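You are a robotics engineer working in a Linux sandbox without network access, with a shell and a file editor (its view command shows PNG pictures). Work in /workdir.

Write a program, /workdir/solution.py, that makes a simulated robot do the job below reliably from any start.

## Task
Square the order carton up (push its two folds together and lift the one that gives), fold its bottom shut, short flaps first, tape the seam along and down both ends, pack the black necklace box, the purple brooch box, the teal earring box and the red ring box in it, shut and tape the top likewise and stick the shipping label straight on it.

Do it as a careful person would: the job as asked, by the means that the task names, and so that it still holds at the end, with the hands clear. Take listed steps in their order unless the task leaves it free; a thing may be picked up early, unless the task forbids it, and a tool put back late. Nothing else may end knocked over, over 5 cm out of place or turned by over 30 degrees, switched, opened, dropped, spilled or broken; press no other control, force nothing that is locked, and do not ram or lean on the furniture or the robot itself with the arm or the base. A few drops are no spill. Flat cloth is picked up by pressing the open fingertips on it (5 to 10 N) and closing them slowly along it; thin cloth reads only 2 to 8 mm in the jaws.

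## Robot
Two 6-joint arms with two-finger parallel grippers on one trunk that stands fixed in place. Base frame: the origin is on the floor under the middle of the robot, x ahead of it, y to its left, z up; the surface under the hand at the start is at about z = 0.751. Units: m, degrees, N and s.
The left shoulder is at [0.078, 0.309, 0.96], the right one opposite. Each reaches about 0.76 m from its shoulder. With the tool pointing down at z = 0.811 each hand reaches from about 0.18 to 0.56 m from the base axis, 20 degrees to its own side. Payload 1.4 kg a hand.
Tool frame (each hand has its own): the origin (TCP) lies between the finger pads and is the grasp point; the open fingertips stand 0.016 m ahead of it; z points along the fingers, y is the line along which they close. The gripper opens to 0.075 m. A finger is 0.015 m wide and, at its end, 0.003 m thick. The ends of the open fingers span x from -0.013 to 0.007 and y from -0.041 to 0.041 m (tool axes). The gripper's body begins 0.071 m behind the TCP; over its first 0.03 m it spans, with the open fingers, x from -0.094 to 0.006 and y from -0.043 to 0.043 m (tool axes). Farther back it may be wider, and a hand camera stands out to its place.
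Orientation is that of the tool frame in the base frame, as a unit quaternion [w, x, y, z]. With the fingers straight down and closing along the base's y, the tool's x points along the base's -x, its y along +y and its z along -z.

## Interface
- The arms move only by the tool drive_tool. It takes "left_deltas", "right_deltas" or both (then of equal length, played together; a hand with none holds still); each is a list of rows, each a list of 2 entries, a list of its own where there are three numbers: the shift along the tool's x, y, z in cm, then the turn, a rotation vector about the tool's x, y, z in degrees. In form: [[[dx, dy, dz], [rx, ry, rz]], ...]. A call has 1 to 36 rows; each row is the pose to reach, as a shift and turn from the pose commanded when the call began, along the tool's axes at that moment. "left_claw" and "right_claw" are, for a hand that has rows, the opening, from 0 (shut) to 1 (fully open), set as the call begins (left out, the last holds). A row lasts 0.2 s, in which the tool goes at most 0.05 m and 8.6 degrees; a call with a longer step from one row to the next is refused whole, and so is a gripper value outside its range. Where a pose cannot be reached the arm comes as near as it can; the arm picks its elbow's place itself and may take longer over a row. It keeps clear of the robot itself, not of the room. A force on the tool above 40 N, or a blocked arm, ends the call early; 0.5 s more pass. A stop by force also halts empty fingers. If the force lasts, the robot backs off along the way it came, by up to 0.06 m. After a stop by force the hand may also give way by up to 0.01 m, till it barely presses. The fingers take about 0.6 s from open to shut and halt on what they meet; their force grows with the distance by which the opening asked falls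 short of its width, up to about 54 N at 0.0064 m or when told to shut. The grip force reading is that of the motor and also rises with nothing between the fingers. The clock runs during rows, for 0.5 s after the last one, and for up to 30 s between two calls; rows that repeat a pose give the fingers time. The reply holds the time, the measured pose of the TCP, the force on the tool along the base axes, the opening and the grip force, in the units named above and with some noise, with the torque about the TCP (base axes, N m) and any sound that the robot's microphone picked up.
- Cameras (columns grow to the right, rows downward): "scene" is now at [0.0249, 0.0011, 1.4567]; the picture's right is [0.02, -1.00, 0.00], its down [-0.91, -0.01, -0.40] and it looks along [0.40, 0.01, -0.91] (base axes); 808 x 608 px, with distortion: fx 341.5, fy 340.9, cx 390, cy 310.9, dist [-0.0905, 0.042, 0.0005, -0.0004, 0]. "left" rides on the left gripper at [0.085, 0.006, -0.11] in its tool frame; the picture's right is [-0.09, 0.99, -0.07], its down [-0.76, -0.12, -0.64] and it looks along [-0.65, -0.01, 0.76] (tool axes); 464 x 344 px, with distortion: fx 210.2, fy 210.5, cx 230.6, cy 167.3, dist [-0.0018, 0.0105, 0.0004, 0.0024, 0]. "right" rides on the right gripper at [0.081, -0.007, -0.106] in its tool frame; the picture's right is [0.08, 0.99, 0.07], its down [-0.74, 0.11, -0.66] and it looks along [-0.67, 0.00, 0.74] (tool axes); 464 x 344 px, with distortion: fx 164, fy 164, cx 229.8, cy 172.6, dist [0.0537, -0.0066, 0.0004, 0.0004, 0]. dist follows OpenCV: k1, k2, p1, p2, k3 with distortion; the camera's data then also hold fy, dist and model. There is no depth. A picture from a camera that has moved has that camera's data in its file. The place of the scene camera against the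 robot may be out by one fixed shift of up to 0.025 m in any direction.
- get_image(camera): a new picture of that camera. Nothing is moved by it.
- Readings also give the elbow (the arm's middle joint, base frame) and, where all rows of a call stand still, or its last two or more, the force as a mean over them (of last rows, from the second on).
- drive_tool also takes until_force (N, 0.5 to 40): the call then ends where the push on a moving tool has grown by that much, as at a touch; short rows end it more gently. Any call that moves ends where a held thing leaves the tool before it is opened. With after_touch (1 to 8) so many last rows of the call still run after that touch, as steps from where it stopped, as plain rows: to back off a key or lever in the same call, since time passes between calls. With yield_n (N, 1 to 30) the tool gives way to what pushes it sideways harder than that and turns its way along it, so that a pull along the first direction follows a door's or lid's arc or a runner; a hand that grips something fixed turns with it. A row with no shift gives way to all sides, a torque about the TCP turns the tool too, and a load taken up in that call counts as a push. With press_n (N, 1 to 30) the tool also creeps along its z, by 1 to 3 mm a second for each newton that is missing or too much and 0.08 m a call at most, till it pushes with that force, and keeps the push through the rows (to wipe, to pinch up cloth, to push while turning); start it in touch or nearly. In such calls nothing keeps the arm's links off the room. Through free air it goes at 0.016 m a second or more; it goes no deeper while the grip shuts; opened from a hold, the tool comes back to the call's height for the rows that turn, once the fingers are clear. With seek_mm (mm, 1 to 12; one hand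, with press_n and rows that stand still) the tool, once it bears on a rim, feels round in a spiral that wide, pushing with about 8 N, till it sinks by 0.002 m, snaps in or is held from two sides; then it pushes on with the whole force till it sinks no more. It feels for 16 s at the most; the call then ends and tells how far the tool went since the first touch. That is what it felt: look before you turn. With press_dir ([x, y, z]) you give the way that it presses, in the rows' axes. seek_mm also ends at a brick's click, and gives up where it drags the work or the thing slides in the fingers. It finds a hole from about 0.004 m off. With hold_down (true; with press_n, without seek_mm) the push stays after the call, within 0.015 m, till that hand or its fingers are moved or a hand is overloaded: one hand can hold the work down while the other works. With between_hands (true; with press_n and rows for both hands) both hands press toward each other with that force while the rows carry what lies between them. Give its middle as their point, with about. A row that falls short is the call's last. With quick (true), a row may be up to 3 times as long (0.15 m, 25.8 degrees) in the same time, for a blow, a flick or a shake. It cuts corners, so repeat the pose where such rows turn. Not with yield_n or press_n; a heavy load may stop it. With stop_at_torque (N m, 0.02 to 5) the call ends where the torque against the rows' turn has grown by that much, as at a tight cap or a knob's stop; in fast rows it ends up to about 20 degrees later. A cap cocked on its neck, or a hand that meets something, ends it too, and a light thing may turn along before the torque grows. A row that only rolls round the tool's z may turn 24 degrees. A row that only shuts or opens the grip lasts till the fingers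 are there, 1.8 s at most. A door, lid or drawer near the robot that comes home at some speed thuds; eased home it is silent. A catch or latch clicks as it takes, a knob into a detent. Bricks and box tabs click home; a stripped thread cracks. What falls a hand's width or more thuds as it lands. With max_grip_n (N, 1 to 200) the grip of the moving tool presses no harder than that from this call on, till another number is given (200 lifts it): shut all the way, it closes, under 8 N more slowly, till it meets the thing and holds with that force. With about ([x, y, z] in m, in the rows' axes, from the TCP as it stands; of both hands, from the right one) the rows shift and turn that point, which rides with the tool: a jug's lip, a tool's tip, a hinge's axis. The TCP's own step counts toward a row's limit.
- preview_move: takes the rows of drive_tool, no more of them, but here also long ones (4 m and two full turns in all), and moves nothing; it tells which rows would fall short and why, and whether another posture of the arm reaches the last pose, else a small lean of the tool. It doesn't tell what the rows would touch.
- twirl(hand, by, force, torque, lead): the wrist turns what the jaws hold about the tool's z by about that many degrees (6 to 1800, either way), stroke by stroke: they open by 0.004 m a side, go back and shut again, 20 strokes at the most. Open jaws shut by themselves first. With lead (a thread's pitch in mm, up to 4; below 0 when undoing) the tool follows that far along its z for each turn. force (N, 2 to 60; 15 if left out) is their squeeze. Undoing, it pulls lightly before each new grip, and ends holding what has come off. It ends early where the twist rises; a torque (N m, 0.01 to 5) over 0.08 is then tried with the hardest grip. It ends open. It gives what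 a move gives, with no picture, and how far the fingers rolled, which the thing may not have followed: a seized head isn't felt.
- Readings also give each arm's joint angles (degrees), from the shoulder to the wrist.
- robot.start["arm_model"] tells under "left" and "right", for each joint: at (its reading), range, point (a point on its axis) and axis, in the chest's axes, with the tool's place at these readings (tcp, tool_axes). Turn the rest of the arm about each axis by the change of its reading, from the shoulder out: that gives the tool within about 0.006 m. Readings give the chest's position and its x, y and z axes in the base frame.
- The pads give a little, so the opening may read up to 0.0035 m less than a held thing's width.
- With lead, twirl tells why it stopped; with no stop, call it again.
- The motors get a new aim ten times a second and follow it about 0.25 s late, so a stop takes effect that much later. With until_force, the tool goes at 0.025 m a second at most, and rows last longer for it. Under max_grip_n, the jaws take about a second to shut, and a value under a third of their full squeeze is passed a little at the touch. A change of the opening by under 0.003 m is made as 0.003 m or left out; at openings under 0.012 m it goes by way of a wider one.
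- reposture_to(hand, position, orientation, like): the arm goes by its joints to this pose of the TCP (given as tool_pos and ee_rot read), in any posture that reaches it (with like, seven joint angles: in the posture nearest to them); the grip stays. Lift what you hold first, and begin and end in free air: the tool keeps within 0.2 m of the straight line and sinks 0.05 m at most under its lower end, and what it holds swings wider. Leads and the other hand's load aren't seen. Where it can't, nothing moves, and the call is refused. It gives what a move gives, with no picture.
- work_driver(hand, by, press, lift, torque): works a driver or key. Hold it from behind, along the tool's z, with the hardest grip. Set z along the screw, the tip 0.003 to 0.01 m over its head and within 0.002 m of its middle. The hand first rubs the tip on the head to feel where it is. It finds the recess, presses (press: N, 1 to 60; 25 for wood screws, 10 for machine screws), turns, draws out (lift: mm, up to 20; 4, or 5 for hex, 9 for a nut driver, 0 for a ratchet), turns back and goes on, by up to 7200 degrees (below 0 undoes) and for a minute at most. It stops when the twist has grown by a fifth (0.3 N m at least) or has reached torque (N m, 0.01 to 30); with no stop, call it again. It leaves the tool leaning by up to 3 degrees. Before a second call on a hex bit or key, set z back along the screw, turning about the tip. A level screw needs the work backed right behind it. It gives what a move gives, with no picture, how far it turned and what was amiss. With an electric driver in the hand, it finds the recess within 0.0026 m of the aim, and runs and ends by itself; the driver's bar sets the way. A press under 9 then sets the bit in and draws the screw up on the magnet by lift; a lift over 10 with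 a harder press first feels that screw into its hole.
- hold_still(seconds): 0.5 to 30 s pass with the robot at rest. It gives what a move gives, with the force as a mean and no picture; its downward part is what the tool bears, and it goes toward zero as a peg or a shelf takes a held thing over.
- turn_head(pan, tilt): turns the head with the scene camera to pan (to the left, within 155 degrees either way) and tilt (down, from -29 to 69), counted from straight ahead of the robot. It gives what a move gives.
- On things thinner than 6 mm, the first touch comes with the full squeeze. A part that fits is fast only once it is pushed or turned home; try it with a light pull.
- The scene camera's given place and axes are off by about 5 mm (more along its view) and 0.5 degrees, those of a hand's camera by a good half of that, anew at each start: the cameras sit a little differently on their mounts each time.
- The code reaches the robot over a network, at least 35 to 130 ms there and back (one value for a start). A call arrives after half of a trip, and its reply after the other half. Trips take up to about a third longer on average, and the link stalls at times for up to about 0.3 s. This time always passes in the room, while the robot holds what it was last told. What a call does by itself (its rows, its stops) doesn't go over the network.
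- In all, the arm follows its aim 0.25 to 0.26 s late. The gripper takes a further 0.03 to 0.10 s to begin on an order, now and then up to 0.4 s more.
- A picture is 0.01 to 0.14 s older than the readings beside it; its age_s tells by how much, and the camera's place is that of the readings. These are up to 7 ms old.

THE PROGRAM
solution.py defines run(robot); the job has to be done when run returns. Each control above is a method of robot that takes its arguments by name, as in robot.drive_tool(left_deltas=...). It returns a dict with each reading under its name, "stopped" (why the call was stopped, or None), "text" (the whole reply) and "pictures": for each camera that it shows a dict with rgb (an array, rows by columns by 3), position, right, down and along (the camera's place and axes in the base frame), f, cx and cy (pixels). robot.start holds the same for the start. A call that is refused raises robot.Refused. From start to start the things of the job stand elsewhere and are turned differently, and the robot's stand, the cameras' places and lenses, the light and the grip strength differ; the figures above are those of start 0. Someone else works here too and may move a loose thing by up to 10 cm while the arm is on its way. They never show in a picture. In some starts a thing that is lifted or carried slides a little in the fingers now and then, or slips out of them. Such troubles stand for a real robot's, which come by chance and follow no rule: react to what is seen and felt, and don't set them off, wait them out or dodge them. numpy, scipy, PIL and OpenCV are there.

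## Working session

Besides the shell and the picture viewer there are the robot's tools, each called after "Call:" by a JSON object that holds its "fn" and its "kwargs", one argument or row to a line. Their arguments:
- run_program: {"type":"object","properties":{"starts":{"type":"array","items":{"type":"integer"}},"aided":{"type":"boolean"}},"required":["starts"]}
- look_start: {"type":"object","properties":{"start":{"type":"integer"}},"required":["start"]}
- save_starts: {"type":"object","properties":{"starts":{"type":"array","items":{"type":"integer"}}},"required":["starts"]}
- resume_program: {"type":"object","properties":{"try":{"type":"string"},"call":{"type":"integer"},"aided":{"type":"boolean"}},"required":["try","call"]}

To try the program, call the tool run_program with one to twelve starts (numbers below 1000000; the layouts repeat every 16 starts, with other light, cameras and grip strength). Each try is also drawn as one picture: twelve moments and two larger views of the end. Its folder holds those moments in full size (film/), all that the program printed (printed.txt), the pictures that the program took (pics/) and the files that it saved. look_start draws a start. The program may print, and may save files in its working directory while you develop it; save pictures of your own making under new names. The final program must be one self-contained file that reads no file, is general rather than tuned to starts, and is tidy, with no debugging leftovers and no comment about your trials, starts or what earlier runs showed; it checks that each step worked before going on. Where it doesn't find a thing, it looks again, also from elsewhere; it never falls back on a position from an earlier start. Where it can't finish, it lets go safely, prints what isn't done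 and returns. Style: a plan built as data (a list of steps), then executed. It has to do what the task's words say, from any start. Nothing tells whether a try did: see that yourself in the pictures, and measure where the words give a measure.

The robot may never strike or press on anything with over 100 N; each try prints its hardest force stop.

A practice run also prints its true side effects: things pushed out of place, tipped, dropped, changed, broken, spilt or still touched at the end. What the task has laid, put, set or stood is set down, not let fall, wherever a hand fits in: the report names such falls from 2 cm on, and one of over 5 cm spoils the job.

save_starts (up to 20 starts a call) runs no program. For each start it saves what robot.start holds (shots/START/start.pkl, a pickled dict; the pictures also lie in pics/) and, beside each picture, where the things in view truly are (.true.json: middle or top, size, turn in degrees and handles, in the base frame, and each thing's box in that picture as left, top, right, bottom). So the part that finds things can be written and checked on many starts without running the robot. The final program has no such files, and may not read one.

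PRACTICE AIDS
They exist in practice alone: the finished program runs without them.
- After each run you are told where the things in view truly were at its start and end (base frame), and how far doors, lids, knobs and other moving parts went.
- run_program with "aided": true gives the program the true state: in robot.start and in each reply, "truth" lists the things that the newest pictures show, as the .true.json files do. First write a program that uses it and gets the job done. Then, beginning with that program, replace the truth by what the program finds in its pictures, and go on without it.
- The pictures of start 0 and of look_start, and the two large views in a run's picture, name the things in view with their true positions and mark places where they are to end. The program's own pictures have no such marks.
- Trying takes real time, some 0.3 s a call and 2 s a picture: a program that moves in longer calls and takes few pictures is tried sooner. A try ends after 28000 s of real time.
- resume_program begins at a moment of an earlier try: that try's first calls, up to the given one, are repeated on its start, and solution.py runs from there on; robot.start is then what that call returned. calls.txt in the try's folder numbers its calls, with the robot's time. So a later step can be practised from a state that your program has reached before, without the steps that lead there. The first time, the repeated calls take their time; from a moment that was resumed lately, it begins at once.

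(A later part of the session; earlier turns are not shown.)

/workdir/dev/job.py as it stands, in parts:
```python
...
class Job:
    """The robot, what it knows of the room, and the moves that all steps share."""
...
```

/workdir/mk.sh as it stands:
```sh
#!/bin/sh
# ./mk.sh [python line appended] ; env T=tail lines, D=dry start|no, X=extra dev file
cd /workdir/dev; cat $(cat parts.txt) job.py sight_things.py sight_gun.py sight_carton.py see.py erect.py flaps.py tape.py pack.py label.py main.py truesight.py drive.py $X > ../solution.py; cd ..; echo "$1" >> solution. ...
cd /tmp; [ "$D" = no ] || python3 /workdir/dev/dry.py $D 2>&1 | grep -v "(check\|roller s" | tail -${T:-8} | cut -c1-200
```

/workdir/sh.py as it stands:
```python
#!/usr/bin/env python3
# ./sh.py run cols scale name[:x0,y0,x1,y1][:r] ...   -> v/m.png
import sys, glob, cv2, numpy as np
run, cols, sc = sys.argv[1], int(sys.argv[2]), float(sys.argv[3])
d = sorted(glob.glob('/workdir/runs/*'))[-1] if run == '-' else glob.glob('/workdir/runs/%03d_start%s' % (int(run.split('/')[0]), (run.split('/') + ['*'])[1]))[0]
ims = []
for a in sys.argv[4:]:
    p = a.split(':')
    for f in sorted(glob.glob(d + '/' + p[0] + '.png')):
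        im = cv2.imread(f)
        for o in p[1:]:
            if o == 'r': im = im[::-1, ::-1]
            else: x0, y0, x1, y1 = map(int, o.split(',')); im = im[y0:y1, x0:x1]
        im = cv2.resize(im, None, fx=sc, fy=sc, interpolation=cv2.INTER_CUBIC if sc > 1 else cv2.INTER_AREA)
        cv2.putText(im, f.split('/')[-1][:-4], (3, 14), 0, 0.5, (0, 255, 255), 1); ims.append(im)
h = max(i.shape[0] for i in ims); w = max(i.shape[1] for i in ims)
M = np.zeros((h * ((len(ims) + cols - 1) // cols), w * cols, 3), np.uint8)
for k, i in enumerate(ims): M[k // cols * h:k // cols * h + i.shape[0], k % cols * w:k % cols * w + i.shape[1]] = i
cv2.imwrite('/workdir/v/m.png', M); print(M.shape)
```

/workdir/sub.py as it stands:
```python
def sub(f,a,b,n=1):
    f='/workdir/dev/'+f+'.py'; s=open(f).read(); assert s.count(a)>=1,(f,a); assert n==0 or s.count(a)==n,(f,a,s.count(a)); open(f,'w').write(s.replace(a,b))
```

Call:
{"fn": "run_program", "kwargs": {
  "starts": [40,41,42,45,46,47],
  "aided": true
}}

```text
start 40: the program ran to its end; ended at 972 s after 556 calls; force stops 0; side effects: none; picture: runs/069_start40/film.png
truly, at the start (base frame, m): order carton middle [0.362, -0.164, 0.757], turned -109.0 degrees; black necklace box middle [0.324, 0.234, 0.769], turned 12.0 degrees; order carton inside top [0.322, -0.15, 0.831], turned -109.0 degrees; purple brooch box middle [0.278, 0.08, 0.771], turned -103.0 degrees; teal earring box middle [0.394, 0.107, 0.77], turned -87.0 degrees; red ring box middle [0.402, 0.187, 0.775], turned -79.0 degrees; shipping label middle [0.527, 0.104, 0.83], turned -89.0 degrees; order carton left bottom flap middle [0.297, -0.106, 0.763], turned to 0.0 degrees (shut 90.0, open 0.0); order carton front bottom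 flap middle [0.283, -0.136, 0.757], turned to 0.0 degrees (shut 90.0, open 0.0); order carton left wall middle [0.373, -0.133, 0.763], turned to 2.0 degrees (shut 90.0, open 0.0); order carton back bottom flap middle [0.235, -0.273, 0.765], turned to 0.0 degrees (shut 90.0, open 0.0); order carton back wall middle [0.314, -0.3, 0.765], turned to 178.0 degrees (shut 90.0, open 0.0); order carton left top flap middle [0.449, -0.159, 0.763], turned to 0.0 degrees (shut 90.0, open 0.0); order carton front top flap middle [0.442, -0.191, 0.757], turned to 0.0 degrees (shut 90.0, open 0.0); label feeder middle [0.553, 0.105, 0.793], turned -89.0 degrees; order carton back top flap middle [0.394, -0.328, 0.765], turned to 0.0 degrees (shut 90.0, open 0.0)
truly, at the end (base frame, m): order carton middle [0.369, -0.271, 0.804], turned 129.0 degrees; red ring box middle [0.457, -0.284, 0.781], turned 38.0 degrees; shipping label middle [0.412, -0.245, 0.853], turned -141.0 degrees; order slip middle [0.487, 0.38, 0.755], turned -99.0 degrees; flower brooch middle [0.481, 0.504, 0.76], turned -178.0 degrees; order carton front top flap middle [0.397, -0.248, 0.851], turned to 90.3 degrees (shut 90.0, open 0.0); red tape gun middle [0.485, -0.457, 0.784], turned 17.0 degrees; order carton left top flap middle [0.47, -0.279, 0.848], turned to 90.0 degrees (shut 90.0, open 0.0); bead bracelet middle [0.497, 0.604, 0.761]; order carton left wall middle [0.493, -0.308, 0.804], turned to 89.7 degrees (shut 90.0, open 0.0); gift box lid middle [0.611, 0.504, 0.782], turned -175.0 degrees; order carton right top flap middle [0.382, -0.17, 0.848], turned to 90.0 degrees (shut 90.0, open 0.0); order carton back top flap middle [0.455, -0.201, 0.851], turned to 90.3 degrees (shut 90.0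, open 0.0); gift box middle [0.611, 0.504, 0.77], turned -175.0 degrees; hang tag middle [0.616, 0.379, 0.755], turned -83.0 degrees; order carton right wall middle [0.359, -0.142, 0.804], turned to 89.7 degrees (shut 90.0, open 0.0)
truly, parts that move: order carton left bottom flap turns from 90 (shut) to 0 (open) degrees: 0 at the start, 0 to 164.7 on the way, 89.8 at the end; order carton front bottom flap turns from 90 (shut) to 0 (open) degrees: 0 at the start, -2.2 to 90.4 on the way, 90 at the end; order carton left wall turns from 90 (shut) to 0 (open) degrees: 2 at the start, 2 to 135 on the way, 89.7 at the end; order carton back bottom flap turns from 90 (shut) to 0 (open) degrees: 0 at the start, -6 to 90.3 on the way, 90.1 at the end; order carton back wall turns from 90 (shut) to 0 (open) degrees: 178 at the start, 90.2 to 178 on the way, 90.3 at the end; order carton left top flap turns from 90 (shut) to 0 (open) degrees: 0 at the start, -0.2 to 128.5 on the way, 90 at the end; order carton front top flap turns from 90 (shut) to 0 (open) degrees: 0 at the start, -0.9 to 90.4 on the way, 90.3 at the end; order carton back top flap turns from 90 (shut) to 0 (open) degrees: 0 at the start, -2.6 to 90.3 on the way, 90.3 at the end
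TROUBLE 8 tape_seam no tape runs off the gun #427
NO 8 is_taped
ALL DONE

start 41: the program ran to its end; ended at 832 s after 502 calls; force stops 0; side effects: none; picture: runs/069_start41/film.png
truly, at the start (base frame, m): black necklace box middle [0.378, 0.259, 0.759], turned -107.0 degrees; order carton inside top [0.454, -0.065, 0.82], turned -124.0 degrees; purple brooch box middle [0.32, 0.173, 0.761], turned -134.0 degrees; teal earring box middle [0.445, 0.169, 0.76], turned -94.0 degrees; red ring box middle [0.499, 0.29, 0.765], turned -102.0 degrees; shipping label middle [0.582, 0.181, 0.82], turned -88.0 degrees; order carton back bottom flap middle [0.339, -0.162, 0.755], turned to 0.0 degrees (shut 90.0, open 0.0); order carton right bottom flap middle [0.324, -0.191, 0.749], turned to -0.0 degrees (shut 90.0, open 0.0); order carton front bottom flap middle [0.419, -0.041, 0.746], turned to 0.0 degrees (shut 90.0, open 0.0); order carton left bottom flap middle [0.44, -0.016, 0.752], turned to 0.0 degrees (shut 90.0, open 0.0); order carton back wall middle [0.409, -0.209, 0.755], turned to 178.0 degrees (shut 90.0, open 0.0); order carton left wall middle [0.507, -0.061, 0.752], turned to 2.0 degrees (shut 90.0, open 0.0); order carton back top flap middle [0.479, -0.255, 0.755], turned to 0.0 degrees (shut 90.0, open 0.0); order carton front top flap middle [0.559, -0.135, 0.746], turned to 0.0 degrees (shut 90.0, open 0.0); order carton left top flap middle [0.575, -0.106, 0.752], turned to 0.0 degrees (shut 90.0, open 0.0); label feeder middle [0.608, 0.182, 0.782], turned -88.0 degrees
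truly, at the end (base frame, m): order carton middle [0.453, -0.3, 0.794], turned 124.0 degrees; teal earring box middle [0.585, -0.277, 0.766], turned -145.0 degrees; red ring box middle [0.541, -0.322, 0.771], turned 125.0 degrees; shipping label middle [0.582, 0.181, 0.82], turned -88.0 degrees; order carton front top flap middle [0.454, -0.299, 0.878], turned to 1.3 degrees (shut 90.0, open 0.0); order slip middle [0.583, 0.473, 0.745], turned -90.0 degrees; order carton left top flap middle [0.562, -0.33, 0.87], turned to 27.5 degrees (shut 90.0, open 0.0); flower brooch middle [0.577, 0.583, 0.749], turned -180.0 degrees; order carton right top flap middle [0.455, -0.17, 0.874], turned to 5.9 degrees (shut 90.0, open 0.0); order carton left wall middle [0.573, -0.343, 0.794], turned to 87.3 degrees (shut 90.0, open 0.0); red tape gun middle [0.58, -0.427, 0.774], turned 36.0 degrees; label feeder middle [0.608, 0.182, 0.782], turned -88.0 degrees; order carton left bottom flap middle [0.551, -0.314, 0.75], turned to 89.8 degrees (shut 90.0, open 0.0)
truly, parts that move: order carton back bottom flap turns from 90 (shut) to 0 (open) degrees: 0 at the start, -6 to 90.3 on the way, 90.1 at the end; order carton right bottom flap turns from 90 (shut) to 0 (open) degrees: -0 at the start, -0 to 166.6 on the way, 89.8 at the end; order carton front bottom flap turns from 90 (shut) to 0 (open) degrees: 0 at the start, -0.8 to 90.4 on the way, 90.1 at the end; order carton left bottom flap turns from 90 (shut) to 0 (open) degrees: 0 at the start, 0 to 165.2 on the way, 89.8 at the end; order carton back wall turns from 90 (shut) to 0 (open) degrees: 178 at the start, 45 to 178 on the way, 92.7 at the end; order carton left wall turns from 90 (shut) to 0 (open) degrees: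 2 at the start, 2 to 135 on the way, 87.3 at the end; order carton back top flap turns from 90 (shut) to 0 (open) degrees: 0 at the start, -3.1 to 2 on the way, -1.2 at the end; order carton front top flap turns from 90 (shut) to 0 (open) degrees: 0 at the start, -0.6 to 3.5 on the way, 1.3 at the end
TROUBLE 4 pack_box the black necklace box is not between the fingers #230
NO 4 is_packed
TROUBLE 8 fold_short_flaps a short flap has not stayed down #385
NO 8 is_taped
TROUBLE 8 fold_short_flaps a short flap has not stayed down #414
NO 8 is_taped
TROUBLE 8 fold_short_flaps a short flap has not stayed down #443
NO 8 is_taped
TROUBLE 8 fold_short_flaps a short flap has not stayed down #472
NO 8 is_taped
TROUBLE 8 fold_short_flaps a short flap has not stayed down #501
GIVEN UP 8

start 42: the program ran to its end; ended at 324 s after 214 calls; force stops 0; side effects: order gun is still touched; picture: runs/069_start42/film.png
truly, at the start (base frame, m): order carton middle [0.531, -0.232, 0.758], turned -111.0 degrees; black necklace box middle [0.4, 0.118, 0.77], turned 75.0 degrees; order carton inside top [0.492, -0.217, 0.832], turned -111.0 degrees; purple brooch box middle [0.342, -0.016, 0.772], turned 149.0 degrees; teal earring box middle [0.52, -0.013, 0.771], turned -88.0 degrees; red ring box middle [0.525, 0.101, 0.776], turned -51.0 degrees; shipping label middle [0.628, -0.027, 0.831], turned -96.0 degrees; order carton front bottom flap middle [0.452, -0.201, 0.758], turned to 0.0 degrees (shut 90.0, open 0.0); order carton left bottom flap middle [0.468, -0.172, 0.764], turned to 0.0 degrees (shut 90.0, open 0.0); order carton back bottom flap middle [0.399, -0.336, 0.766], turned to 0.0 degrees (shut 90.0, open 0.0); order carton left wall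 middle [0.543, -0.202, 0.764], turned to 2.0 degrees (shut 90.0, open 0.0); order carton back wall middle [0.478, -0.367, 0.766], turned to 178.0 degrees (shut 90.0, open 0.0); order carton left top flap middle [0.618, -0.232, 0.764], turned to 0.0 degrees (shut 90.0, open 0.0); order carton front top flap middle [0.609, -0.263, 0.758], turned to 0.0 degrees (shut 90.0, open 0.0); order carton back top flap middle [0.556, -0.398, 0.766], turned to 0.0 degrees (shut 90.0, open 0.0); flower brooch middle [0.639, 0.374, 0.761], turned 174.0 degrees
truly, at the end (base frame, m): order carton middle [0.357, -0.242, 0.877], turned -50.0 degrees; black necklace box middle [0.4, 0.118, 0.77], turned 75.0 degrees; order carton inside top [0.414, -0.194, 0.919], turned -50.0 degrees; purple brooch box middle [0.375, 0.215, 0.772], turned -90.0 degrees; teal earring box middle [0.52, -0.013, 0.771], turned -88.0 degrees; red ring box middle [0.525, 0.101, 0.776], turned -51.0 degrees; shipping label middle [0.628, -0.027, 0.831], turned -96.0 degrees; red tape gun middle [0.298, -0.063, 1.317], turned -47.0 degrees; order carton left bottom flap middle [0.369, -0.145, 0.92], turned to 90.5 degrees (shut 90.0, open 0.0); order carton back bottom flap middle [0.446, -0.175, 0.924], turned to 90.3 degrees (shut 90.0, open 0.0); order carton front bottom flap middle [0.385, -0.218, 0.924], turned to 90.3 degrees (shut 90.0, open 0.0); order carton right bottom flap middle [0.462, -0.249, 0.92], turned to 90.3 degrees (shut 90.0, open 0.0); order carton left wall middle [0.347, -0.116, 0.877], turned to 87.3 degrees (shut 90.0, open 0.0); order carton back wall middle [0.474, -0.151, 0.877], turned to 92.7 degrees (shut 90.0, open 0.0); order carton right wall middle [0.485, -0.278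, 0.877], turned to 87.3 degrees (shut 90.0, open 0.0); order carton left top flap middle [0.347, -0.116, 0.796], turned to -0.1 degrees (shut 90.0, open 0.0)
truly, parts that move: order carton front bottom flap turns from 90 (shut) to 0 (open) degrees: 0 at the start, -1.5 to 90.4 on the way, 90.3 at the end; order carton left bottom flap turns from 90 (shut) to 0 (open) degrees: 0 at the start, -0.4 to 165.2 on the way, 90.5 at the end; order carton back bottom flap turns from 90 (shut) to 0 (open) degrees: 0 at the start, -7.8 to 90.3 on the way, 90.3 at the end; order carton left wall turns from 90 (shut) to 0 (open) degrees: 2 at the start, 2 to 135 on the way, 87.3 at the end; order carton back wall turns from 90 (shut) to 0 (open) degrees: 178 at the start, 45 to 178 on the way, 92.7 at the end; order carton left top flap turns from 90 (shut) to 0 (open) degrees: 0 at the start, -0.1 to 0 on the way, -0.1 at the end; order carton front top flap turns from 90 (shut) to 0 (open) degrees: 0 at the start, 0 to 2.7 on the way, 1.3 at the end; order carton back top flap turns from 90 (shut) to 0 (open) degrees: 0 at the start, -0.6 to 7.8 on the way, 1.4 at the end
TROUBLE 2 tape_seam the tape gun is not in the hand #178
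TROUBLE 2 let_go the tape gun is not in the hand #185
TROUBLE 2 let_go the tape gun is not in the hand #192
TROUBLE 2 let_go the tape gun is not in the hand #199
TROUBLE 2 let_go the tape gun is not in the hand #206
TROUBLE 2 let_go the tape gun is not in the hand #213
GIVEN UP 2

start 45: the program ran to its end; ended at 303 s after 209 calls; force stops 0; side effects: order gun is still touched; picture: runs/069_start45/film.png
truly, at the start (base frame, m): black necklace box middle [0.342, 0.292, 0.762], turned 154.0 degrees; order carton inside top [0.433, -0.049, 0.824], turned -109.0 degrees; purple brooch box middle [0.351, 0.145, 0.764], turned -119.0 degrees; teal earring box middle [0.481, 0.152, 0.763], turned -81.0 degrees; red ring box middle [0.465, 0.256, 0.768], turned -65.0 degrees; shipping label middle [0.593, 0.178, 0.824], turned -82.0 degrees; order carton back bottom flap middle [0.346, -0.173, 0.758], turned to 0.0 degrees (shut 90.0, open 0.0); order carton front bottom flap middle [0.393, -0.036, 0.75], turned to 0.0 degrees (shut 90.0, open 0.0); order carton left bottom flap middle [0.406, -0.006, 0.756], turned to 0.0 degrees (shut 90.0, open 0.0); order carton right bottom flap middle [0.339, -0.205, 0.752], turned to -0.0 degrees (shut 90.0, open 0.0); order carton back wall middle [0.426, -0.2, 0.758], turned to 178.0 degrees (shut 90.0, open 0.0); order carton left wall middle [0.483, -0.032, 0.756], turned to 2.0 degrees (shut 90.0, open 0.0); order carton back top flap middle [0.506, -0.227, 0.758], turned to 0.0 degrees (shut 90.0, open 0.0); order carton front top flap middle [0.552, -0.089, 0.75], turned to 0.0 degrees (shut 90.0, open 0.0); order carton left top flap middle [0.559, -0.057, 0.756], turned to 0.0 degrees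 (shut 90.0, open 0.0); label feeder middle [0.619, 0.181, 0.786], turned -82.0 degrees
truly, at the end (base frame, m): order carton middle [0.37, -0.286, 0.869], turned -56.0 degrees; black necklace box middle [0.342, 0.292, 0.762], turned 154.0 degrees; order carton inside top [0.431, -0.245, 0.911], turned -56.0 degrees; purple brooch box middle [0.351, 0.145, 0.764], turned -119.0 degrees; teal earring box middle [0.481, 0.152, 0.763], turned -81.0 degrees; red ring box middle [0.465, 0.256, 0.768], turned -65.0 degrees; shipping label middle [0.593, 0.178, 0.824], turned -82.0 degrees; red tape gun middle [0.267, -0.21, 1.293], turned -56.0 degrees; order carton left bottom flap middle [0.393, -0.191, 0.913], turned to 90.0 degrees (shut 90.0, open 0.0); order carton front bottom flap middle [0.4, -0.266, 0.916], turned to 90.3 degrees (shut 90.0, open 0.0); order carton left wall middle [0.374, -0.159, 0.869], turned to 87.3 degrees (shut 90.0, open 0.0)
truly, parts that move: order carton back bottom flap turns from 90 (shut) to 0 (open) degrees: 0 at the start, -7.1 to 90.3 on the way, 90.3 at the end; order carton front bottom flap turns from 90 (shut) to 0 (open) degrees: 0 at the start, -3.7 to 90.4 on the way, 90.3 at the end; order carton left bottom flap turns from 90 (shut) to 0 (open) degrees: 0 at the start, 0 to 162.3 on the way, 90 at the end; order carton right bottom flap turns from 90 (shut) to 0 (open) degrees: -0 at the start, -0.2 to 166.7 on the way, 90 at the end; order carton back wall turns from 90 (shut) to 0 (open) degrees: 178 at the start, 45 to 178 on the way, 92.7 at the end; order carton left wall turns from 90 (shut) to 0 (open) degrees: 2 at the start, 2 to 135 on the way, 87.3 at the end; order carton back top flap turns from 90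 (shut) to 0 (open) degrees: 0 at the start, -2.6 to 2.9 on the way, 1.4 at the end; order carton front top flap turns from 90 (shut) to 0 (open) degrees: 0 at the start, -2.8 to 1.6 on the way, 1.5 at the end
TROUBLE 2 put_gun_back the tape gun is not in the hand #173
TROUBLE 2 let_go the tape gun is not in the hand #180
TROUBLE 2 let_go the tape gun is not in the hand #187
TROUBLE 2 let_go the tape gun is not in the hand #194
TROUBLE 2 let_go the tape gun is not in the hand #201
TROUBLE 2 let_go the tape gun is not in the hand #208
GIVEN UP 2

start 46: the program ran to its end; ended at 845 s after 490 calls; force stops 0; side effects: none; picture: runs/069_start46/film.png
truly, at the start (base frame, m): black necklace box middle [0.437, 0.129, 0.77], turned 14.0 degrees; order carton inside top [0.446, -0.202, 0.831], turned -106.0 degrees; purple brooch box middle [0.405, 0.022, 0.772], turned -95.0 degrees; teal earring box middle [0.542, 0.036, 0.771], turned -88.0 degrees; red ring box middle [0.607, 0.113, 0.776], turned -99.0 degrees; shipping label middle [0.685, -0.004, 0.831], turned -90.0 degrees; order carton back bottom flap middle [0.366, -0.33, 0.766], turned to 0.0 degrees (shut 90.0, open 0.0); order carton front bottom flap middle [0.405, -0.191, 0.757], turned to 0.0 degrees (shut 90.0, open 0.0); order carton left bottom flap middle [0.418, -0.16, 0.763], turned to 0.0 degrees (shut 90.0, open 0.0); order carton back wall middle [0.447, -0.353, 0.766], turned to 178.0 degrees (shut 90.0, open 0.0); order carton left wall middle [0.495, -0.182, 0.763], turned to 2.0 degrees (shut 90.0, open 0.0); order carton back top flap middle [0.529, -0.376, 0.766], turned to 0.0 degrees (shut 90.0, open 0.0); order carton front top flap middle [0.568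, -0.236, 0.757], turned to 0.0 degrees (shut 90.0, open 0.0); order carton left top flap middle [0.573, -0.204, 0.763], turned to 0.0 degrees (shut 90.0, open 0.0); label feeder middle [0.711, -0.004, 0.793], turned -90.0 degrees
truly, at the end (base frame, m): order carton middle [0.405, -0.28, 0.805], turned 129.0 degrees; red ring box middle [0.489, -0.293, 0.782], turned 39.0 degrees; shipping label middle [0.443, -0.248, 0.854], turned -142.0 degrees; order carton front top flap middle [0.433, -0.256, 0.852], turned to 90.3 degrees (shut 90.0, open 0.0); order carton left top flap middle [0.504, -0.285, 0.849], turned to 90.0 degrees (shut 90.0, open 0.0); red tape gun middle [0.538, -0.572, 0.785], turned 1.0 degrees; order carton left wall middle [0.528, -0.313, 0.805], turned to 87.8 degrees (shut 90.0, open 0.0); order carton right top flap middle [0.417, -0.176, 0.849], turned to 90.0 degrees (shut 90.0, open 0.0); order carton back top flap middle [0.487, -0.205, 0.852], turned to 90.3 degrees (shut 90.0, open 0.0); order carton right wall middle [0.393, -0.148, 0.805], turned to 87.8 degrees (shut 90.0, open 0.0)
truly, parts that move: order carton back bottom flap turns from 90 (shut) to 0 (open) degrees: 0 at the start, -10.2 to 90.3 on the way, 90.1 at the end; order carton front bottom flap turns from 90 (shut) to 0 (open) degrees: 0 at the start, -1.6 to 90.4 on the way, 90.1 at the end; order carton left bottom flap turns from 90 (shut) to 0 (open) degrees: 0 at the start, -3.2 to 165.6 on the way, 89.8 at the end; order carton back wall turns from 90 (shut) to 0 (open) degrees: 178 at the start, 45 to 178 on the way, 92.2 at the end; order carton left wall turns from 90 (shut) to 0 (open) degrees: 2 at the start, 2 to 135 on the way, 87.8 at the end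; order carton back top flap turns from 90 (shut) to 0 (open) degrees: 0 at the start, -1.9 to 90.3 on the way, 90.3 at the end; order carton front top flap turns from 90 (shut) to 0 (open) degrees: 0 at the start, -1.3 to 90.3 on the way, 90.3 at the end; order carton left top flap turns from 90 (shut) to 0 (open) degrees: 0 at the start, -0.2 to 128.5 on the way, 90 at the end
TROUBLE 7 pack_box the red ring box is not between the fingers #306
NO 7 is_packed
ALL DONE

start 47: the program ran to its end; ended at 812 s after 469 calls; force stops 0; side effects: none; picture: runs/069_start47/film.png
truly, at the start (base frame, m): order carton middle [0.456, -0.072, 0.743], turned -88.0 degrees; black necklace box middle [0.349, 0.254, 0.755], turned 80.0 degrees; order carton inside top [0.414, -0.074, 0.817], turned -88.0 degrees; purple brooch box middle [0.334, 0.165, 0.757], turned -141.0 degrees; teal earring box middle [0.449, 0.181, 0.756], turned -123.0 degrees; red ring box middle [0.473, 0.312, 0.761], turned -74.0 degrees; shipping label middle [0.594, 0.181, 0.816], turned -79.0 degrees; order carton front bottom flap middle [0.372, -0.075, 0.743], turned to 0.0 degrees (shut 90.0, open 0.0); order carton left bottom flap middle [0.374, -0.043, 0.749], turned to 0.0 degrees (shut 90.0, open 0.0); order carton back bottom flap middle [0.377, -0.22, 0.751], turned to 0.0 degrees (shut 90.0, open 0.0); order carton left wall middle [0.454, -0.04, 0.749], turned to 2.0 degrees (shut 90.0, open 0.0); order carton back wall middle [0.461, -0.217, 0.751], turned to 178.0 degrees (shut 90.0, open 0.0); order carton left top flap middle [0.535, -0.037, 0.749], turned to 0.0 degrees (shut 90.0, open 0.0); order carton front top flap middle [0.54, -0.069,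 0.743], turned to 0.0 degrees (shut 90.0, open 0.0); order carton back top flap middle [0.545, -0.214, 0.751], turned to 0.0 degrees (shut 90.0, open 0.0); label feeder middle [0.62, 0.186, 0.779], turned -79.0 degrees
truly, at the end (base frame, m): order carton middle [0.396, -0.25, 0.79], turned 134.0 degrees; red ring box middle [0.484, -0.256, 0.767], turned 131.0 degrees; shipping label middle [0.427, -0.22, 0.839], turned -135.0 degrees; order slip middle [0.535, 0.469, 0.741], turned -84.0 degrees; order carton front top flap middle [0.423, -0.225, 0.837], turned to 90.3 degrees (shut 90.0, open 0.0); flower brooch middle [0.518, 0.578, 0.746], turned -174.0 degrees; order carton left top flap middle [0.495, -0.248, 0.834], turned to 90.0 degrees (shut 90.0, open 0.0); order carton left wall middle [0.521, -0.273, 0.79], turned to 87.3 degrees (shut 90.0, open 0.0); red tape gun middle [0.552, -0.393, 0.77], turned 31.0 degrees; order carton right top flap middle [0.4, -0.145, 0.834], turned to 90.0 degrees (shut 90.0, open 0.0); bead bracelet middle [0.527, 0.679, 0.747]; order carton back top flap middle [0.472, -0.168, 0.837], turned to 90.3 degrees (shut 90.0, open 0.0); hang tag middle [0.662, 0.463, 0.741], turned -79.0 degrees; gift box lid middle [0.648, 0.588, 0.768], turned -171.0 degrees
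truly, parts that move: order carton front bottom flap turns from 90 (shut) to 0 (open) degrees: 0 at the start, -2.1 to 90.4 on the way, 90 at the end; order carton left bottom flap turns from 90 (shut) to 0 (open) degrees: 0 at the start, 0 to 164.1 on the way, 89.7 at the end; order carton back bottom flap turns from 90 (shut) to 0 (open) degrees: 0 at the start, -9.5 to 90.3 on the way, 90.1 at the end; order carton left wall turns from 90 (shut) to 0 (open) degrees: 2 at the start, 2 to 135 on the way, 87.3 at the end; order carton back wall turns from 90 (shut) to 0 (open) degrees: 178 at the start, 45 to 178 on the way, 92.7 at the end; order carton left top flap turns from 90 (shut) to 0 (open) degrees: 0 at the start, -0.2 to 128.6 on the way, 90 at the end; order carton front top flap turns from 90 (shut) to 0 (open) degrees: 0 at the start, -0.9 to 90.3 on the way, 90.3 at the end; order carton back top flap turns from 90 (shut) to 0 (open) degrees: 0 at the start, -3.6 to 90.3 on the way, 90.3 at the end
TROUBLE 8 tape_seam a move was stopped (out of reach) #416
ALL DONE
```

```bash
cd /workdir; for s in 40 41 42 45 46 47; do echo "$s: $(grep '  held' runs/069_start$s/log.txt | awk '{printf "%s/%s ", $(NF-2), $NF}')"; done; grep '  held' runs/069_start42/log.txt | head -5; ./lg 69/41 "8 0" 48 170
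```

```text
40: 0.030/0.99 0.027/1.00 0.028/1.00 0.031/1.00 0.044/0.94 0.028/0.96 0.025/0.99 0.029/1.00 0.028/1.00 0.027/0.99 0.026/0.99 0.023/1.00 0.025/1.00 0.025/1.00 0.028/0.95 0.032/0.96 
41: 0.025/0.98 0.025/0.97 0.026/0.97 0.028/0.96 0.111/0.72 0.026/0.73 
42: 0.031/0.99 0.035/0.86 0.030/0.82 0.031/0.79 0.030/0.52 0.033/0.51 0.031/0.41 0.035/0.49 0.034/0.51 0.384/0.53 
45: 0.034/0.97 0.025/0.98 0.026/0.98 0.027/0.97 0.026/0.85 0.352/0.91 0.334/0.90 0.357/0.89 0.333/0.90 0.328/0.91 0.342/0.91 
46: 0.033/0.99 0.030/1.00 0.033/1.00 0.029/1.00 0.029/0.99 0.032/0.99 0.031/0.99 0.032/1.00 0.033/1.00 0.028/0.99 0.029/0.96 0.035/0.96 
47: 0.032/0.98 0.034/0.98 0.026/0.97 0.026/0.97 0.026/0.83 0.028/0.89 0.030/0.98 0.024/0.96 0.026/0.96 0.022/0.95 0.206/0.81 0.033/0.94 
  held [ 0.1  0.  -2.8] [-0.    0.12  0.  ] 0.031 mm 0.99
  held [-0.1  0.2 -2.6] [0.    0.119 0.   ] 0.035 mm 0.86
  held [-0.2  0.9 -2.6] [0.    0.064 0.   ] 0.030 mm 0.82
  held [-0.2  0.8 -2.6] [-0.     0.083  0.   ] 0.031 mm 0.79
  held [-0.2  0.8 -2.7] [ 0.     0.039 -0.   ] 0.030 mm 0.52
>> 8 0 place_carton
PIC 366s
 tune find_carton [0 -0.002 -0.373 0.094] 2994.5
 tune find_carton [0 0 0 0] 2994.5
 SEE carton s 0.55 [406 -222] y-67 sk94 [0 0 -2 0] ERR [4 -2 0] 0.1 sk1 [0 0 -1 -1]
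 by right 0 1 [25. 0. 1.1] 0.0
#367 t=600 r[340 -257 941] e[0 -2 -1] f[0 0 0] g40.2
PIC 368s
 tune find_carton [-0 -0.001 0.124 -0.18] 3020.4
 tune find_carton [-0.001 -0.001 0.066 -0.091] 3020.1
 SEE carton s 0.58 [405 -222] y-67 sk94 [0 0 -2 0] ERR [3 -2 0] -0.0 sk1 [0 0 -1 -1] here 0.58 gulf 0
#369 t=601 r[340 -255 900] e[0 0 1] f[1 0 -2] g40.2
#370 t=602 r[339 -255 900] e[0 0 0] f[0 0 -1] g2.2
#371 t=604 r[400 -253 898] e[-5 -2 -1] f[1 0 -1] g2.2 C[0.398,-0.25,0.794] y133 t90 ftf=1
#372 t=606 r[403 -251 899] e[-2 -1 -1] f[0 0 -1] g25.1
#373 t=606 r[403 -251 942] e[-2 0 0] f[0 0 1] g25.1
#374 t=608 r[255 -517 1023] e[0 -1 1] f[0 0 0] g25.1
PIC 375s
 tune find_carton [-0.002 -0.005 0.519 -0.086] 3009.2
 tune find_carton [-0.003 0.001 -0.492 -0.083] 3007.8
 SEE carton s 0.57 [450 -198] y-46 sk94 [0 0 -2 1] ERR [4 -2 0] 0.0 sk2 [0 0 -1 0]
>> 8 1 fold_short_flaps
 tune fold_short_flaps [41 -3 4 -5 -0.411 0.054 0.004] 3.4 0:rm8 3:rsnug2@137
#376 t=616 l[349 -105 937] e[-1 -3 7] f[2 -2 -3] g0.0
#377 t=619 r[510 -317 933] e[-7 0 -2] f[0 0 1] g0.0
PIC 378s
 tune find_carton [-0.001 -0.001 0.633 -0.053] 3039.8
 tune find_carton [-0 -0 0.027 -0.022] 3039.7
 SEE carton s 0.56 [449 -199] y-46 sk94 [1 1 -2 0] ERR [3 -3 -1] 0.2 sk1 [0 1 -1 -1] here 0.55 gulf 1
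#379 t=620 l[358 -110 895] e[-3 2 -4] f[0 0 0] g0.0 r[506 -307 902] e[1 0 -1] f[0 0 -1] g0.0
#380 t=624 l[398 -146 844] e[3 0 29] f[3 -4 -12] g0.0 r[487 -273 820] e[8 -9 0] f[1 0 -3] g0.0 C[0.437,-0.272,0.794] y125 t90 ltf=42 rtf=9
#381 t=625 l[403 -149 843] e[0 3 16] f[3 -3 -5] g0.0 r[478 -262 826] e[2 -2 -2] f[0 0 0] g0.0 C[0.442,-0.278,0.794] y126 t90 ltf=37 rtf=8
#382 t=628 l[350 -102 929] e[0 0 -2] f[0 0 1] g0.0 r[516 -316 935] e[-1 1 0] f[0 0 0] g0.0 gun[0.562,-0.403,0.774] y40 t0 rtf=3.6
#383 t=631 l[321 416 1015] e[-1 -1 0] f[0 0 0] g0.0
#384 t=634 r[259 -515 1024] e[3 1 2] f[0 0 -1] g0.0
PIC 385s
 tune find_carton [0.054 -0.04 -8 1] 3016.6
 tune find_carton [0 0.002 -0.076 0.11] 3016.2
 SEE carton s 0.56 [501 -234] y-54 sk94 [1 75 -1 3] ERR [4 -2 0] 0.1 sk1 [0 38 0 -1]
TROUBLE fold_short_flaps a short flap has not stayed down [2063, 147] check(see_carton(job).flaps[0, 1::2].min() > deepest - 100, "a short flap has not stayed d
PIC 386s
>> 8 - let_go
>> 8 - look_again
PIC 387s
 tune find_carton [0.001 -0.002 0.049 -0.056] 3015.9
 tune find_carton [0 0 0.345 -0.03] 3015.8
 tune find_carton [0.001 -0.002 0.049 -0.056] 3015.9
 tune find_carton [0 0 0.345 -0.03] 3015.8
```

```bash
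cd /workdir && cat > /tmp/e.py <<'EOF'
from sub import sub
sub('dbg', "not in ('grasp_to_pass', '<genexpr>')", "not in ('grasp_to_pass', '<genexpr>', 'find_carton', 'find_held_label', 'look_down_on')")
EOF
PYTHONPATH=. python3 /tmp/e.py; sed -i 's/grep -v "^CHECKPOINT"/grep -v "^CHECKPOINT\\|tune find_"/' lg
cat > dev/stepwise.py <<'EOF'

_move = Job.move
def stepwise(job, goals, **o):
    if isinstance(goals, list) and len(goals) > 10 and 'push' in o and sys._getframe(1).f_code.co_name == 'fold_short_flaps':
        for k, g in enumerate(goals): _move(job, [g], **{**o, 'push': {h: [f[k]] for h, f in o['push'].items()}})
    else: _move(job, goals, **o)
Job.move = stepwise
EOF
grep CHECKPOINT runs/069_start41/log.txt | sed -n '20,26p'; X=stepwise.py D=no ./mk.sh "RESUME=((69,41),375); UNTIL=(8,2); TRIES=1; BYE=1"; ./sh.py 69/41 2 3 '378s:400,130,620,330' '385s:400,130,620,330'
```

```text
CHECKPOINT pack_box 2.8 s 337
CHECKPOINT place_carton 0.8 s 340
CHECKPOINT pack_box 3.0 s 363
CHECKPOINT place_carton 2.6 s 375
CHECKPOINT place_carton 3.4 s 404
CHECKPOINT place_carton 3.4 s 433
CHECKPOINT place_carton 3.0 s 462
(600, 1320, 3)
```

Call:
{"fn": "resume_program", "kwargs": {
  "try": "069_start41",
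  "call": 375,
  "aided": true
}}

```text
start 41: the program ran to its end; ended at 650 s after 29 calls; force stops 0; side effects: none; picture: runs/070_start41/film.png
truly, at the start (base frame, m): black necklace box middle [0.378, 0.259, 0.759], turned -107.0 degrees; order carton inside top [0.454, -0.065, 0.82], turned -124.0 degrees; purple brooch box middle [0.32, 0.173, 0.761], turned -134.0 degrees; teal earring box middle [0.445, 0.169, 0.76], turned -94.0 degrees; red ring box middle [0.499, 0.29, 0.765], turned -102.0 degrees; shipping label middle [0.582, 0.181, 0.82], turned -88.0 degrees; order carton back bottom flap middle [0.339, -0.162, 0.755], turned to 0.0 degrees (shut 90.0, open 0.0); order carton right bottom flap middle [0.324, -0.191, 0.749], turned to -0.0 degrees (shut 90.0, open 0.0); order carton front bottom flap middle [0.419, -0.041, 0.746], turned to 0.0 degrees (shut 90.0, open 0.0); order carton left bottom flap middle [0.44, -0.016, 0.752], turned to 0.0 degrees (shut 90.0, open 0.0); order carton back wall middle [0.409, -0.209, 0.755], turned to 178.0 degrees (shut 90.0, open 0.0); order carton left wall middle [0.507, -0.061, 0.752], turned to 2.0 degrees (shut 90.0, open 0.0); order carton back top flap middle [0.479, -0.255, 0.755], turned to 0.0 degrees (shut 90.0, open 0.0); order carton front top flap middle [0.559, -0.135, 0.746], turned to 0.0 degrees (shut 90.0, open 0.0); order carton left top flap middle [0.575, -0.106, 0.752], turned to 0.0 degrees (shut 90.0, open 0.0); label feeder middle [0.608, 0.182, 0.782], turned -88.0 degrees
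truly, at the end (base frame, m): black necklace box middle [0.439, -0.231, 0.765], turned 40.0 degrees; order carton inside top [0.499, -0.236, 0.752], turned 127.0 degrees; purple brooch box middle [0.487, -0.182, 0.767], turned 36.0 degrees; teal earring box middle [0.569, -0.253, 0.766], turned -142.0 degrees; red ring box middle [0.529, -0.3, 0.771], turned 129.0 degrees; shipping label middle [0.582, 0.181, 0.82], turned -88.0 degrees
truly, parts that move: order carton back bottom flap turns from 90 (shut) to 0 (open) degrees: 0 at the start, -6 to 90.3 on the way, 90.2 at the end; order carton right bottom flap turns from 90 (shut) to 0 (open) degrees: -0 at the start, -0 to 166.6 on the way, 89.9 at the end; order carton front bottom flap turns from 90 (shut) to 0 (open) degrees: 0 at the start, -0.8 to 90.4 on the way, 90.2 at the end; order carton left bottom flap turns from 90 (shut) to 0 (open) degrees: 0 at the start, 0 to 165.2 on the way, 89.9 at the end; order carton back wall turns from 90 (shut) to 0 (open) degrees: 178 at the start, 45 to 178 on the way, 92.7 at the end; order carton left wall turns from 90 (shut) to 0 (open) degrees: 2 at the start, 2 to 135 on the way, 87.3 at the end; order carton back top flap turns from 90 (shut) to 0 (open) degrees: 0 at the start, -3.1 to 6.5 on the way, -1.2 at the end; order carton front top flap turns from 90 (shut) to 0 (open) degrees: 0 at the start, -0.8 to 3.5 on the way, 1.2 at the end
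TROUBLE 8 fold_short_flaps a short flap has not stayed down #401
GIVEN UP 8
```

```bash
cd /workdir && ./lg 70/41 "8 1" 30 190
```

```text
>> 8 1 fold_short_flaps
 tune fold_short_flaps [41 -3 4 -5 -0.411 0.054 0.004] 3.4 0:rm8 3:rsnug2@137
#376 t=615 l[350 -105 938] e[0 -3 8] f[1 -1 -2] g0.0 C[0.398,-0.25,0.794] y133 t90 fbf=90 ftf=1 kbf=90 ktf=-1.2 kw=93 label[0.582,0.181,0.82] y-88 t0 rbf=90 rtf=1 rw=87
#377 t=617 r[510 -317 932] e[-6 0 -2] f[0 0 2] g0.0 gun[0.557,-0.396,0.774] y44 t0 lbf=90 lw=87
PIC 378s
 SEE carton s 0.56 [449 -199] y-46 sk94 [1 1 -2 0] ERR [3 -3 -1] 0.2 sk1 [0 1 -1 -1] here 0.55 gulf 1
#379 t=619 l[357 -110 895] e[-4 2 -3] f[0 0 -1] g0.0 r[506 -307 901] e[1 0 -1] f[0 0 0] g0.0
#380 t=620 l[364 -114 893] e[-3 3 -4] f[1 -1 0] g0.0 r[499 -301 901] e[-2 -1 -2] f[0 1 -1] g0.0 ltf=6 rtf=8
#381 t=621 l[365 -115 888] e[-7 7 -7] f[2 -2 -1] g0.0 r[497 -297 900] e[0 -5 -2] f[-1 2 0] g0.0 ltf=10 rtf=11
#382 t=622 l[368 -117 884] e[-9 10 -9] f[3 -3 -2] g0.0 r[494 -293 900] e[1 -8 -2] f[-1 3 -1] g0.0 ltf=14 rtf=15
#383 t=622 l[371 -119 875] e[-11 12 -14] f[3 -3 -2] g0.0 r[494 -288 897] e[4 -9 -1] f[-2 3 -2] g0.0 C[0.405,-0.249,0.794] y132 t90 ltf=23
#384 t=623 l[373 -119 865] e[-13 16 -20] f[3 -3 -1] g0.0 r[490 -281 893] e[3 -6 -2] f[-2 3 -2] g0.0 C[0.411,-0.247,0.794] y129 t90 ltf=38 rtf=10
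#385 t=624 l[377 -120 859] e[-15 21 -24] f[3 -4 -1] g0.0 r[487 -278 887] e[4 -7 -3] f[-2 3 -2] g0.0 C[0.413,-0.249,0.794] y128 t90 ltf=50 rtf=9
#386 t=625 l[386 -126 858] e[-14 22 -23] f[3 -3 -2] g0.0 r[480 -272 878] e[1 -5 -4] f[-2 2 -2] g0.0 C[0.42,-0.256,0.794] y126 t90 ltf=67
#387 t=626 l[391 -132 853] e[-14 20 -22] f[2 -2 -1] g0.0 r[476 -269 871] e[0 -5 -4] f[-1 2 -4] g0.0 C[0.424,-0.262,0.794] y125 t90 ftf=0 ltf=76 rtf=10
#388 t=626 l[396 -140 851] e[-10 14 -17] f[2 -2 -3] g0.0 r[464 -261 857] e[-11 1 -11] f[0 0 -1] g0.0 C[0.43,-0.27,0.794] y125 t90 ftf=-1 ltf=36 rtf=9
#389 t=627 l[398 -142 846] e[-10 13 -14] f[2 -2 -4] g0.0 r[465 -261 853] e[-8 -1 -7] f[0 0 -3] g0.0 C[0.432,-0.272,0.794] y126 t90 ftf=0 rtf=10
#390 t=628 l[398 -142 845] e[-10 13 -6] f[2 -2 -5] g0.0 r[468 -264 852] e[-3 -6 0] f[1 1 -5] g0.0 ftf=1.3 rtf=11
#391 t=629 l[397 -143 845] e[-10 12 1] f[3 -3 -8] g0.0 r[468 -265 850] e[-3 -8 6] f[2 1 -7] g0.0 ftf=1.4
#392 t=630 l[398 -145 845] e[-7 9 9] f[3 -4 -9] g0.0 r[468 -264 827] e[-4 -6 -10] f[1 0 -1] g0.0 C[0.434,-0.274,0.794] y126 t90 ftf=1.3 ltf=39
#393 t=630 l[398 -146 844] e[-5 7 16] f[4 -4 -11] g0.0 r[475 -267 825] e[0 -8 -4] f[1 0 -1] g0.0 ltf=38 rtf=10
#394 t=631 l[397 -147 844] e[-3 4 22] f[4 -4 -12] g0.0 r[482 -270 822] e[4 -8 0] f[1 0 -2] g0.0 ltf=40
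#395 t=632 l[397 -147 844] e[0 1 28] f[4 -4 -13] g0.0 r[485 -273 821] e[7 -9 1] f[1 0 -2] g0.0 ltf=41
#396 t=633 l[397 -147 844] e[2 0 29] f[2 -3 -11] g0.0 r[486 -273 820] e[8 -9 1] f[1 0 -2] g0.0 rtf=9
#397 t=633 l[401 -147 843] e[-2 5 16] f[2 -3 -5] g0.0 r[476 -260 826] e[0 0 -2] f[0 0 1] g0.0 C[0.438,-0.278,0.794] y126 t90 ftf=1.2 ltf=36 rtf=8
#398 t=636 l[349 -103 930] e[0 -1 -1] f[0 0 0] g0.0 r[515 -316 934] e[-1 1 -1] f[0 0 2] g0.0 C[0.44,-0.281,0.794] y127 t90 gun[0.563,-0.403,0.774] y42 t0 rtf=2.8
#399 t=640 l[321 416 1014] e[-1 -1 0] f[0 0 0] g0.0
#400 t=642 r[257 -518 1022] e[1 -1 1] f[0 0 0] g0.0
PIC 401s
 SEE carton s 0.55 [498 -236] y-53 sk94 [1 78 -1 1] ERR [5 -3 0] 0.1 sk1 [0 42 0 -2]
```

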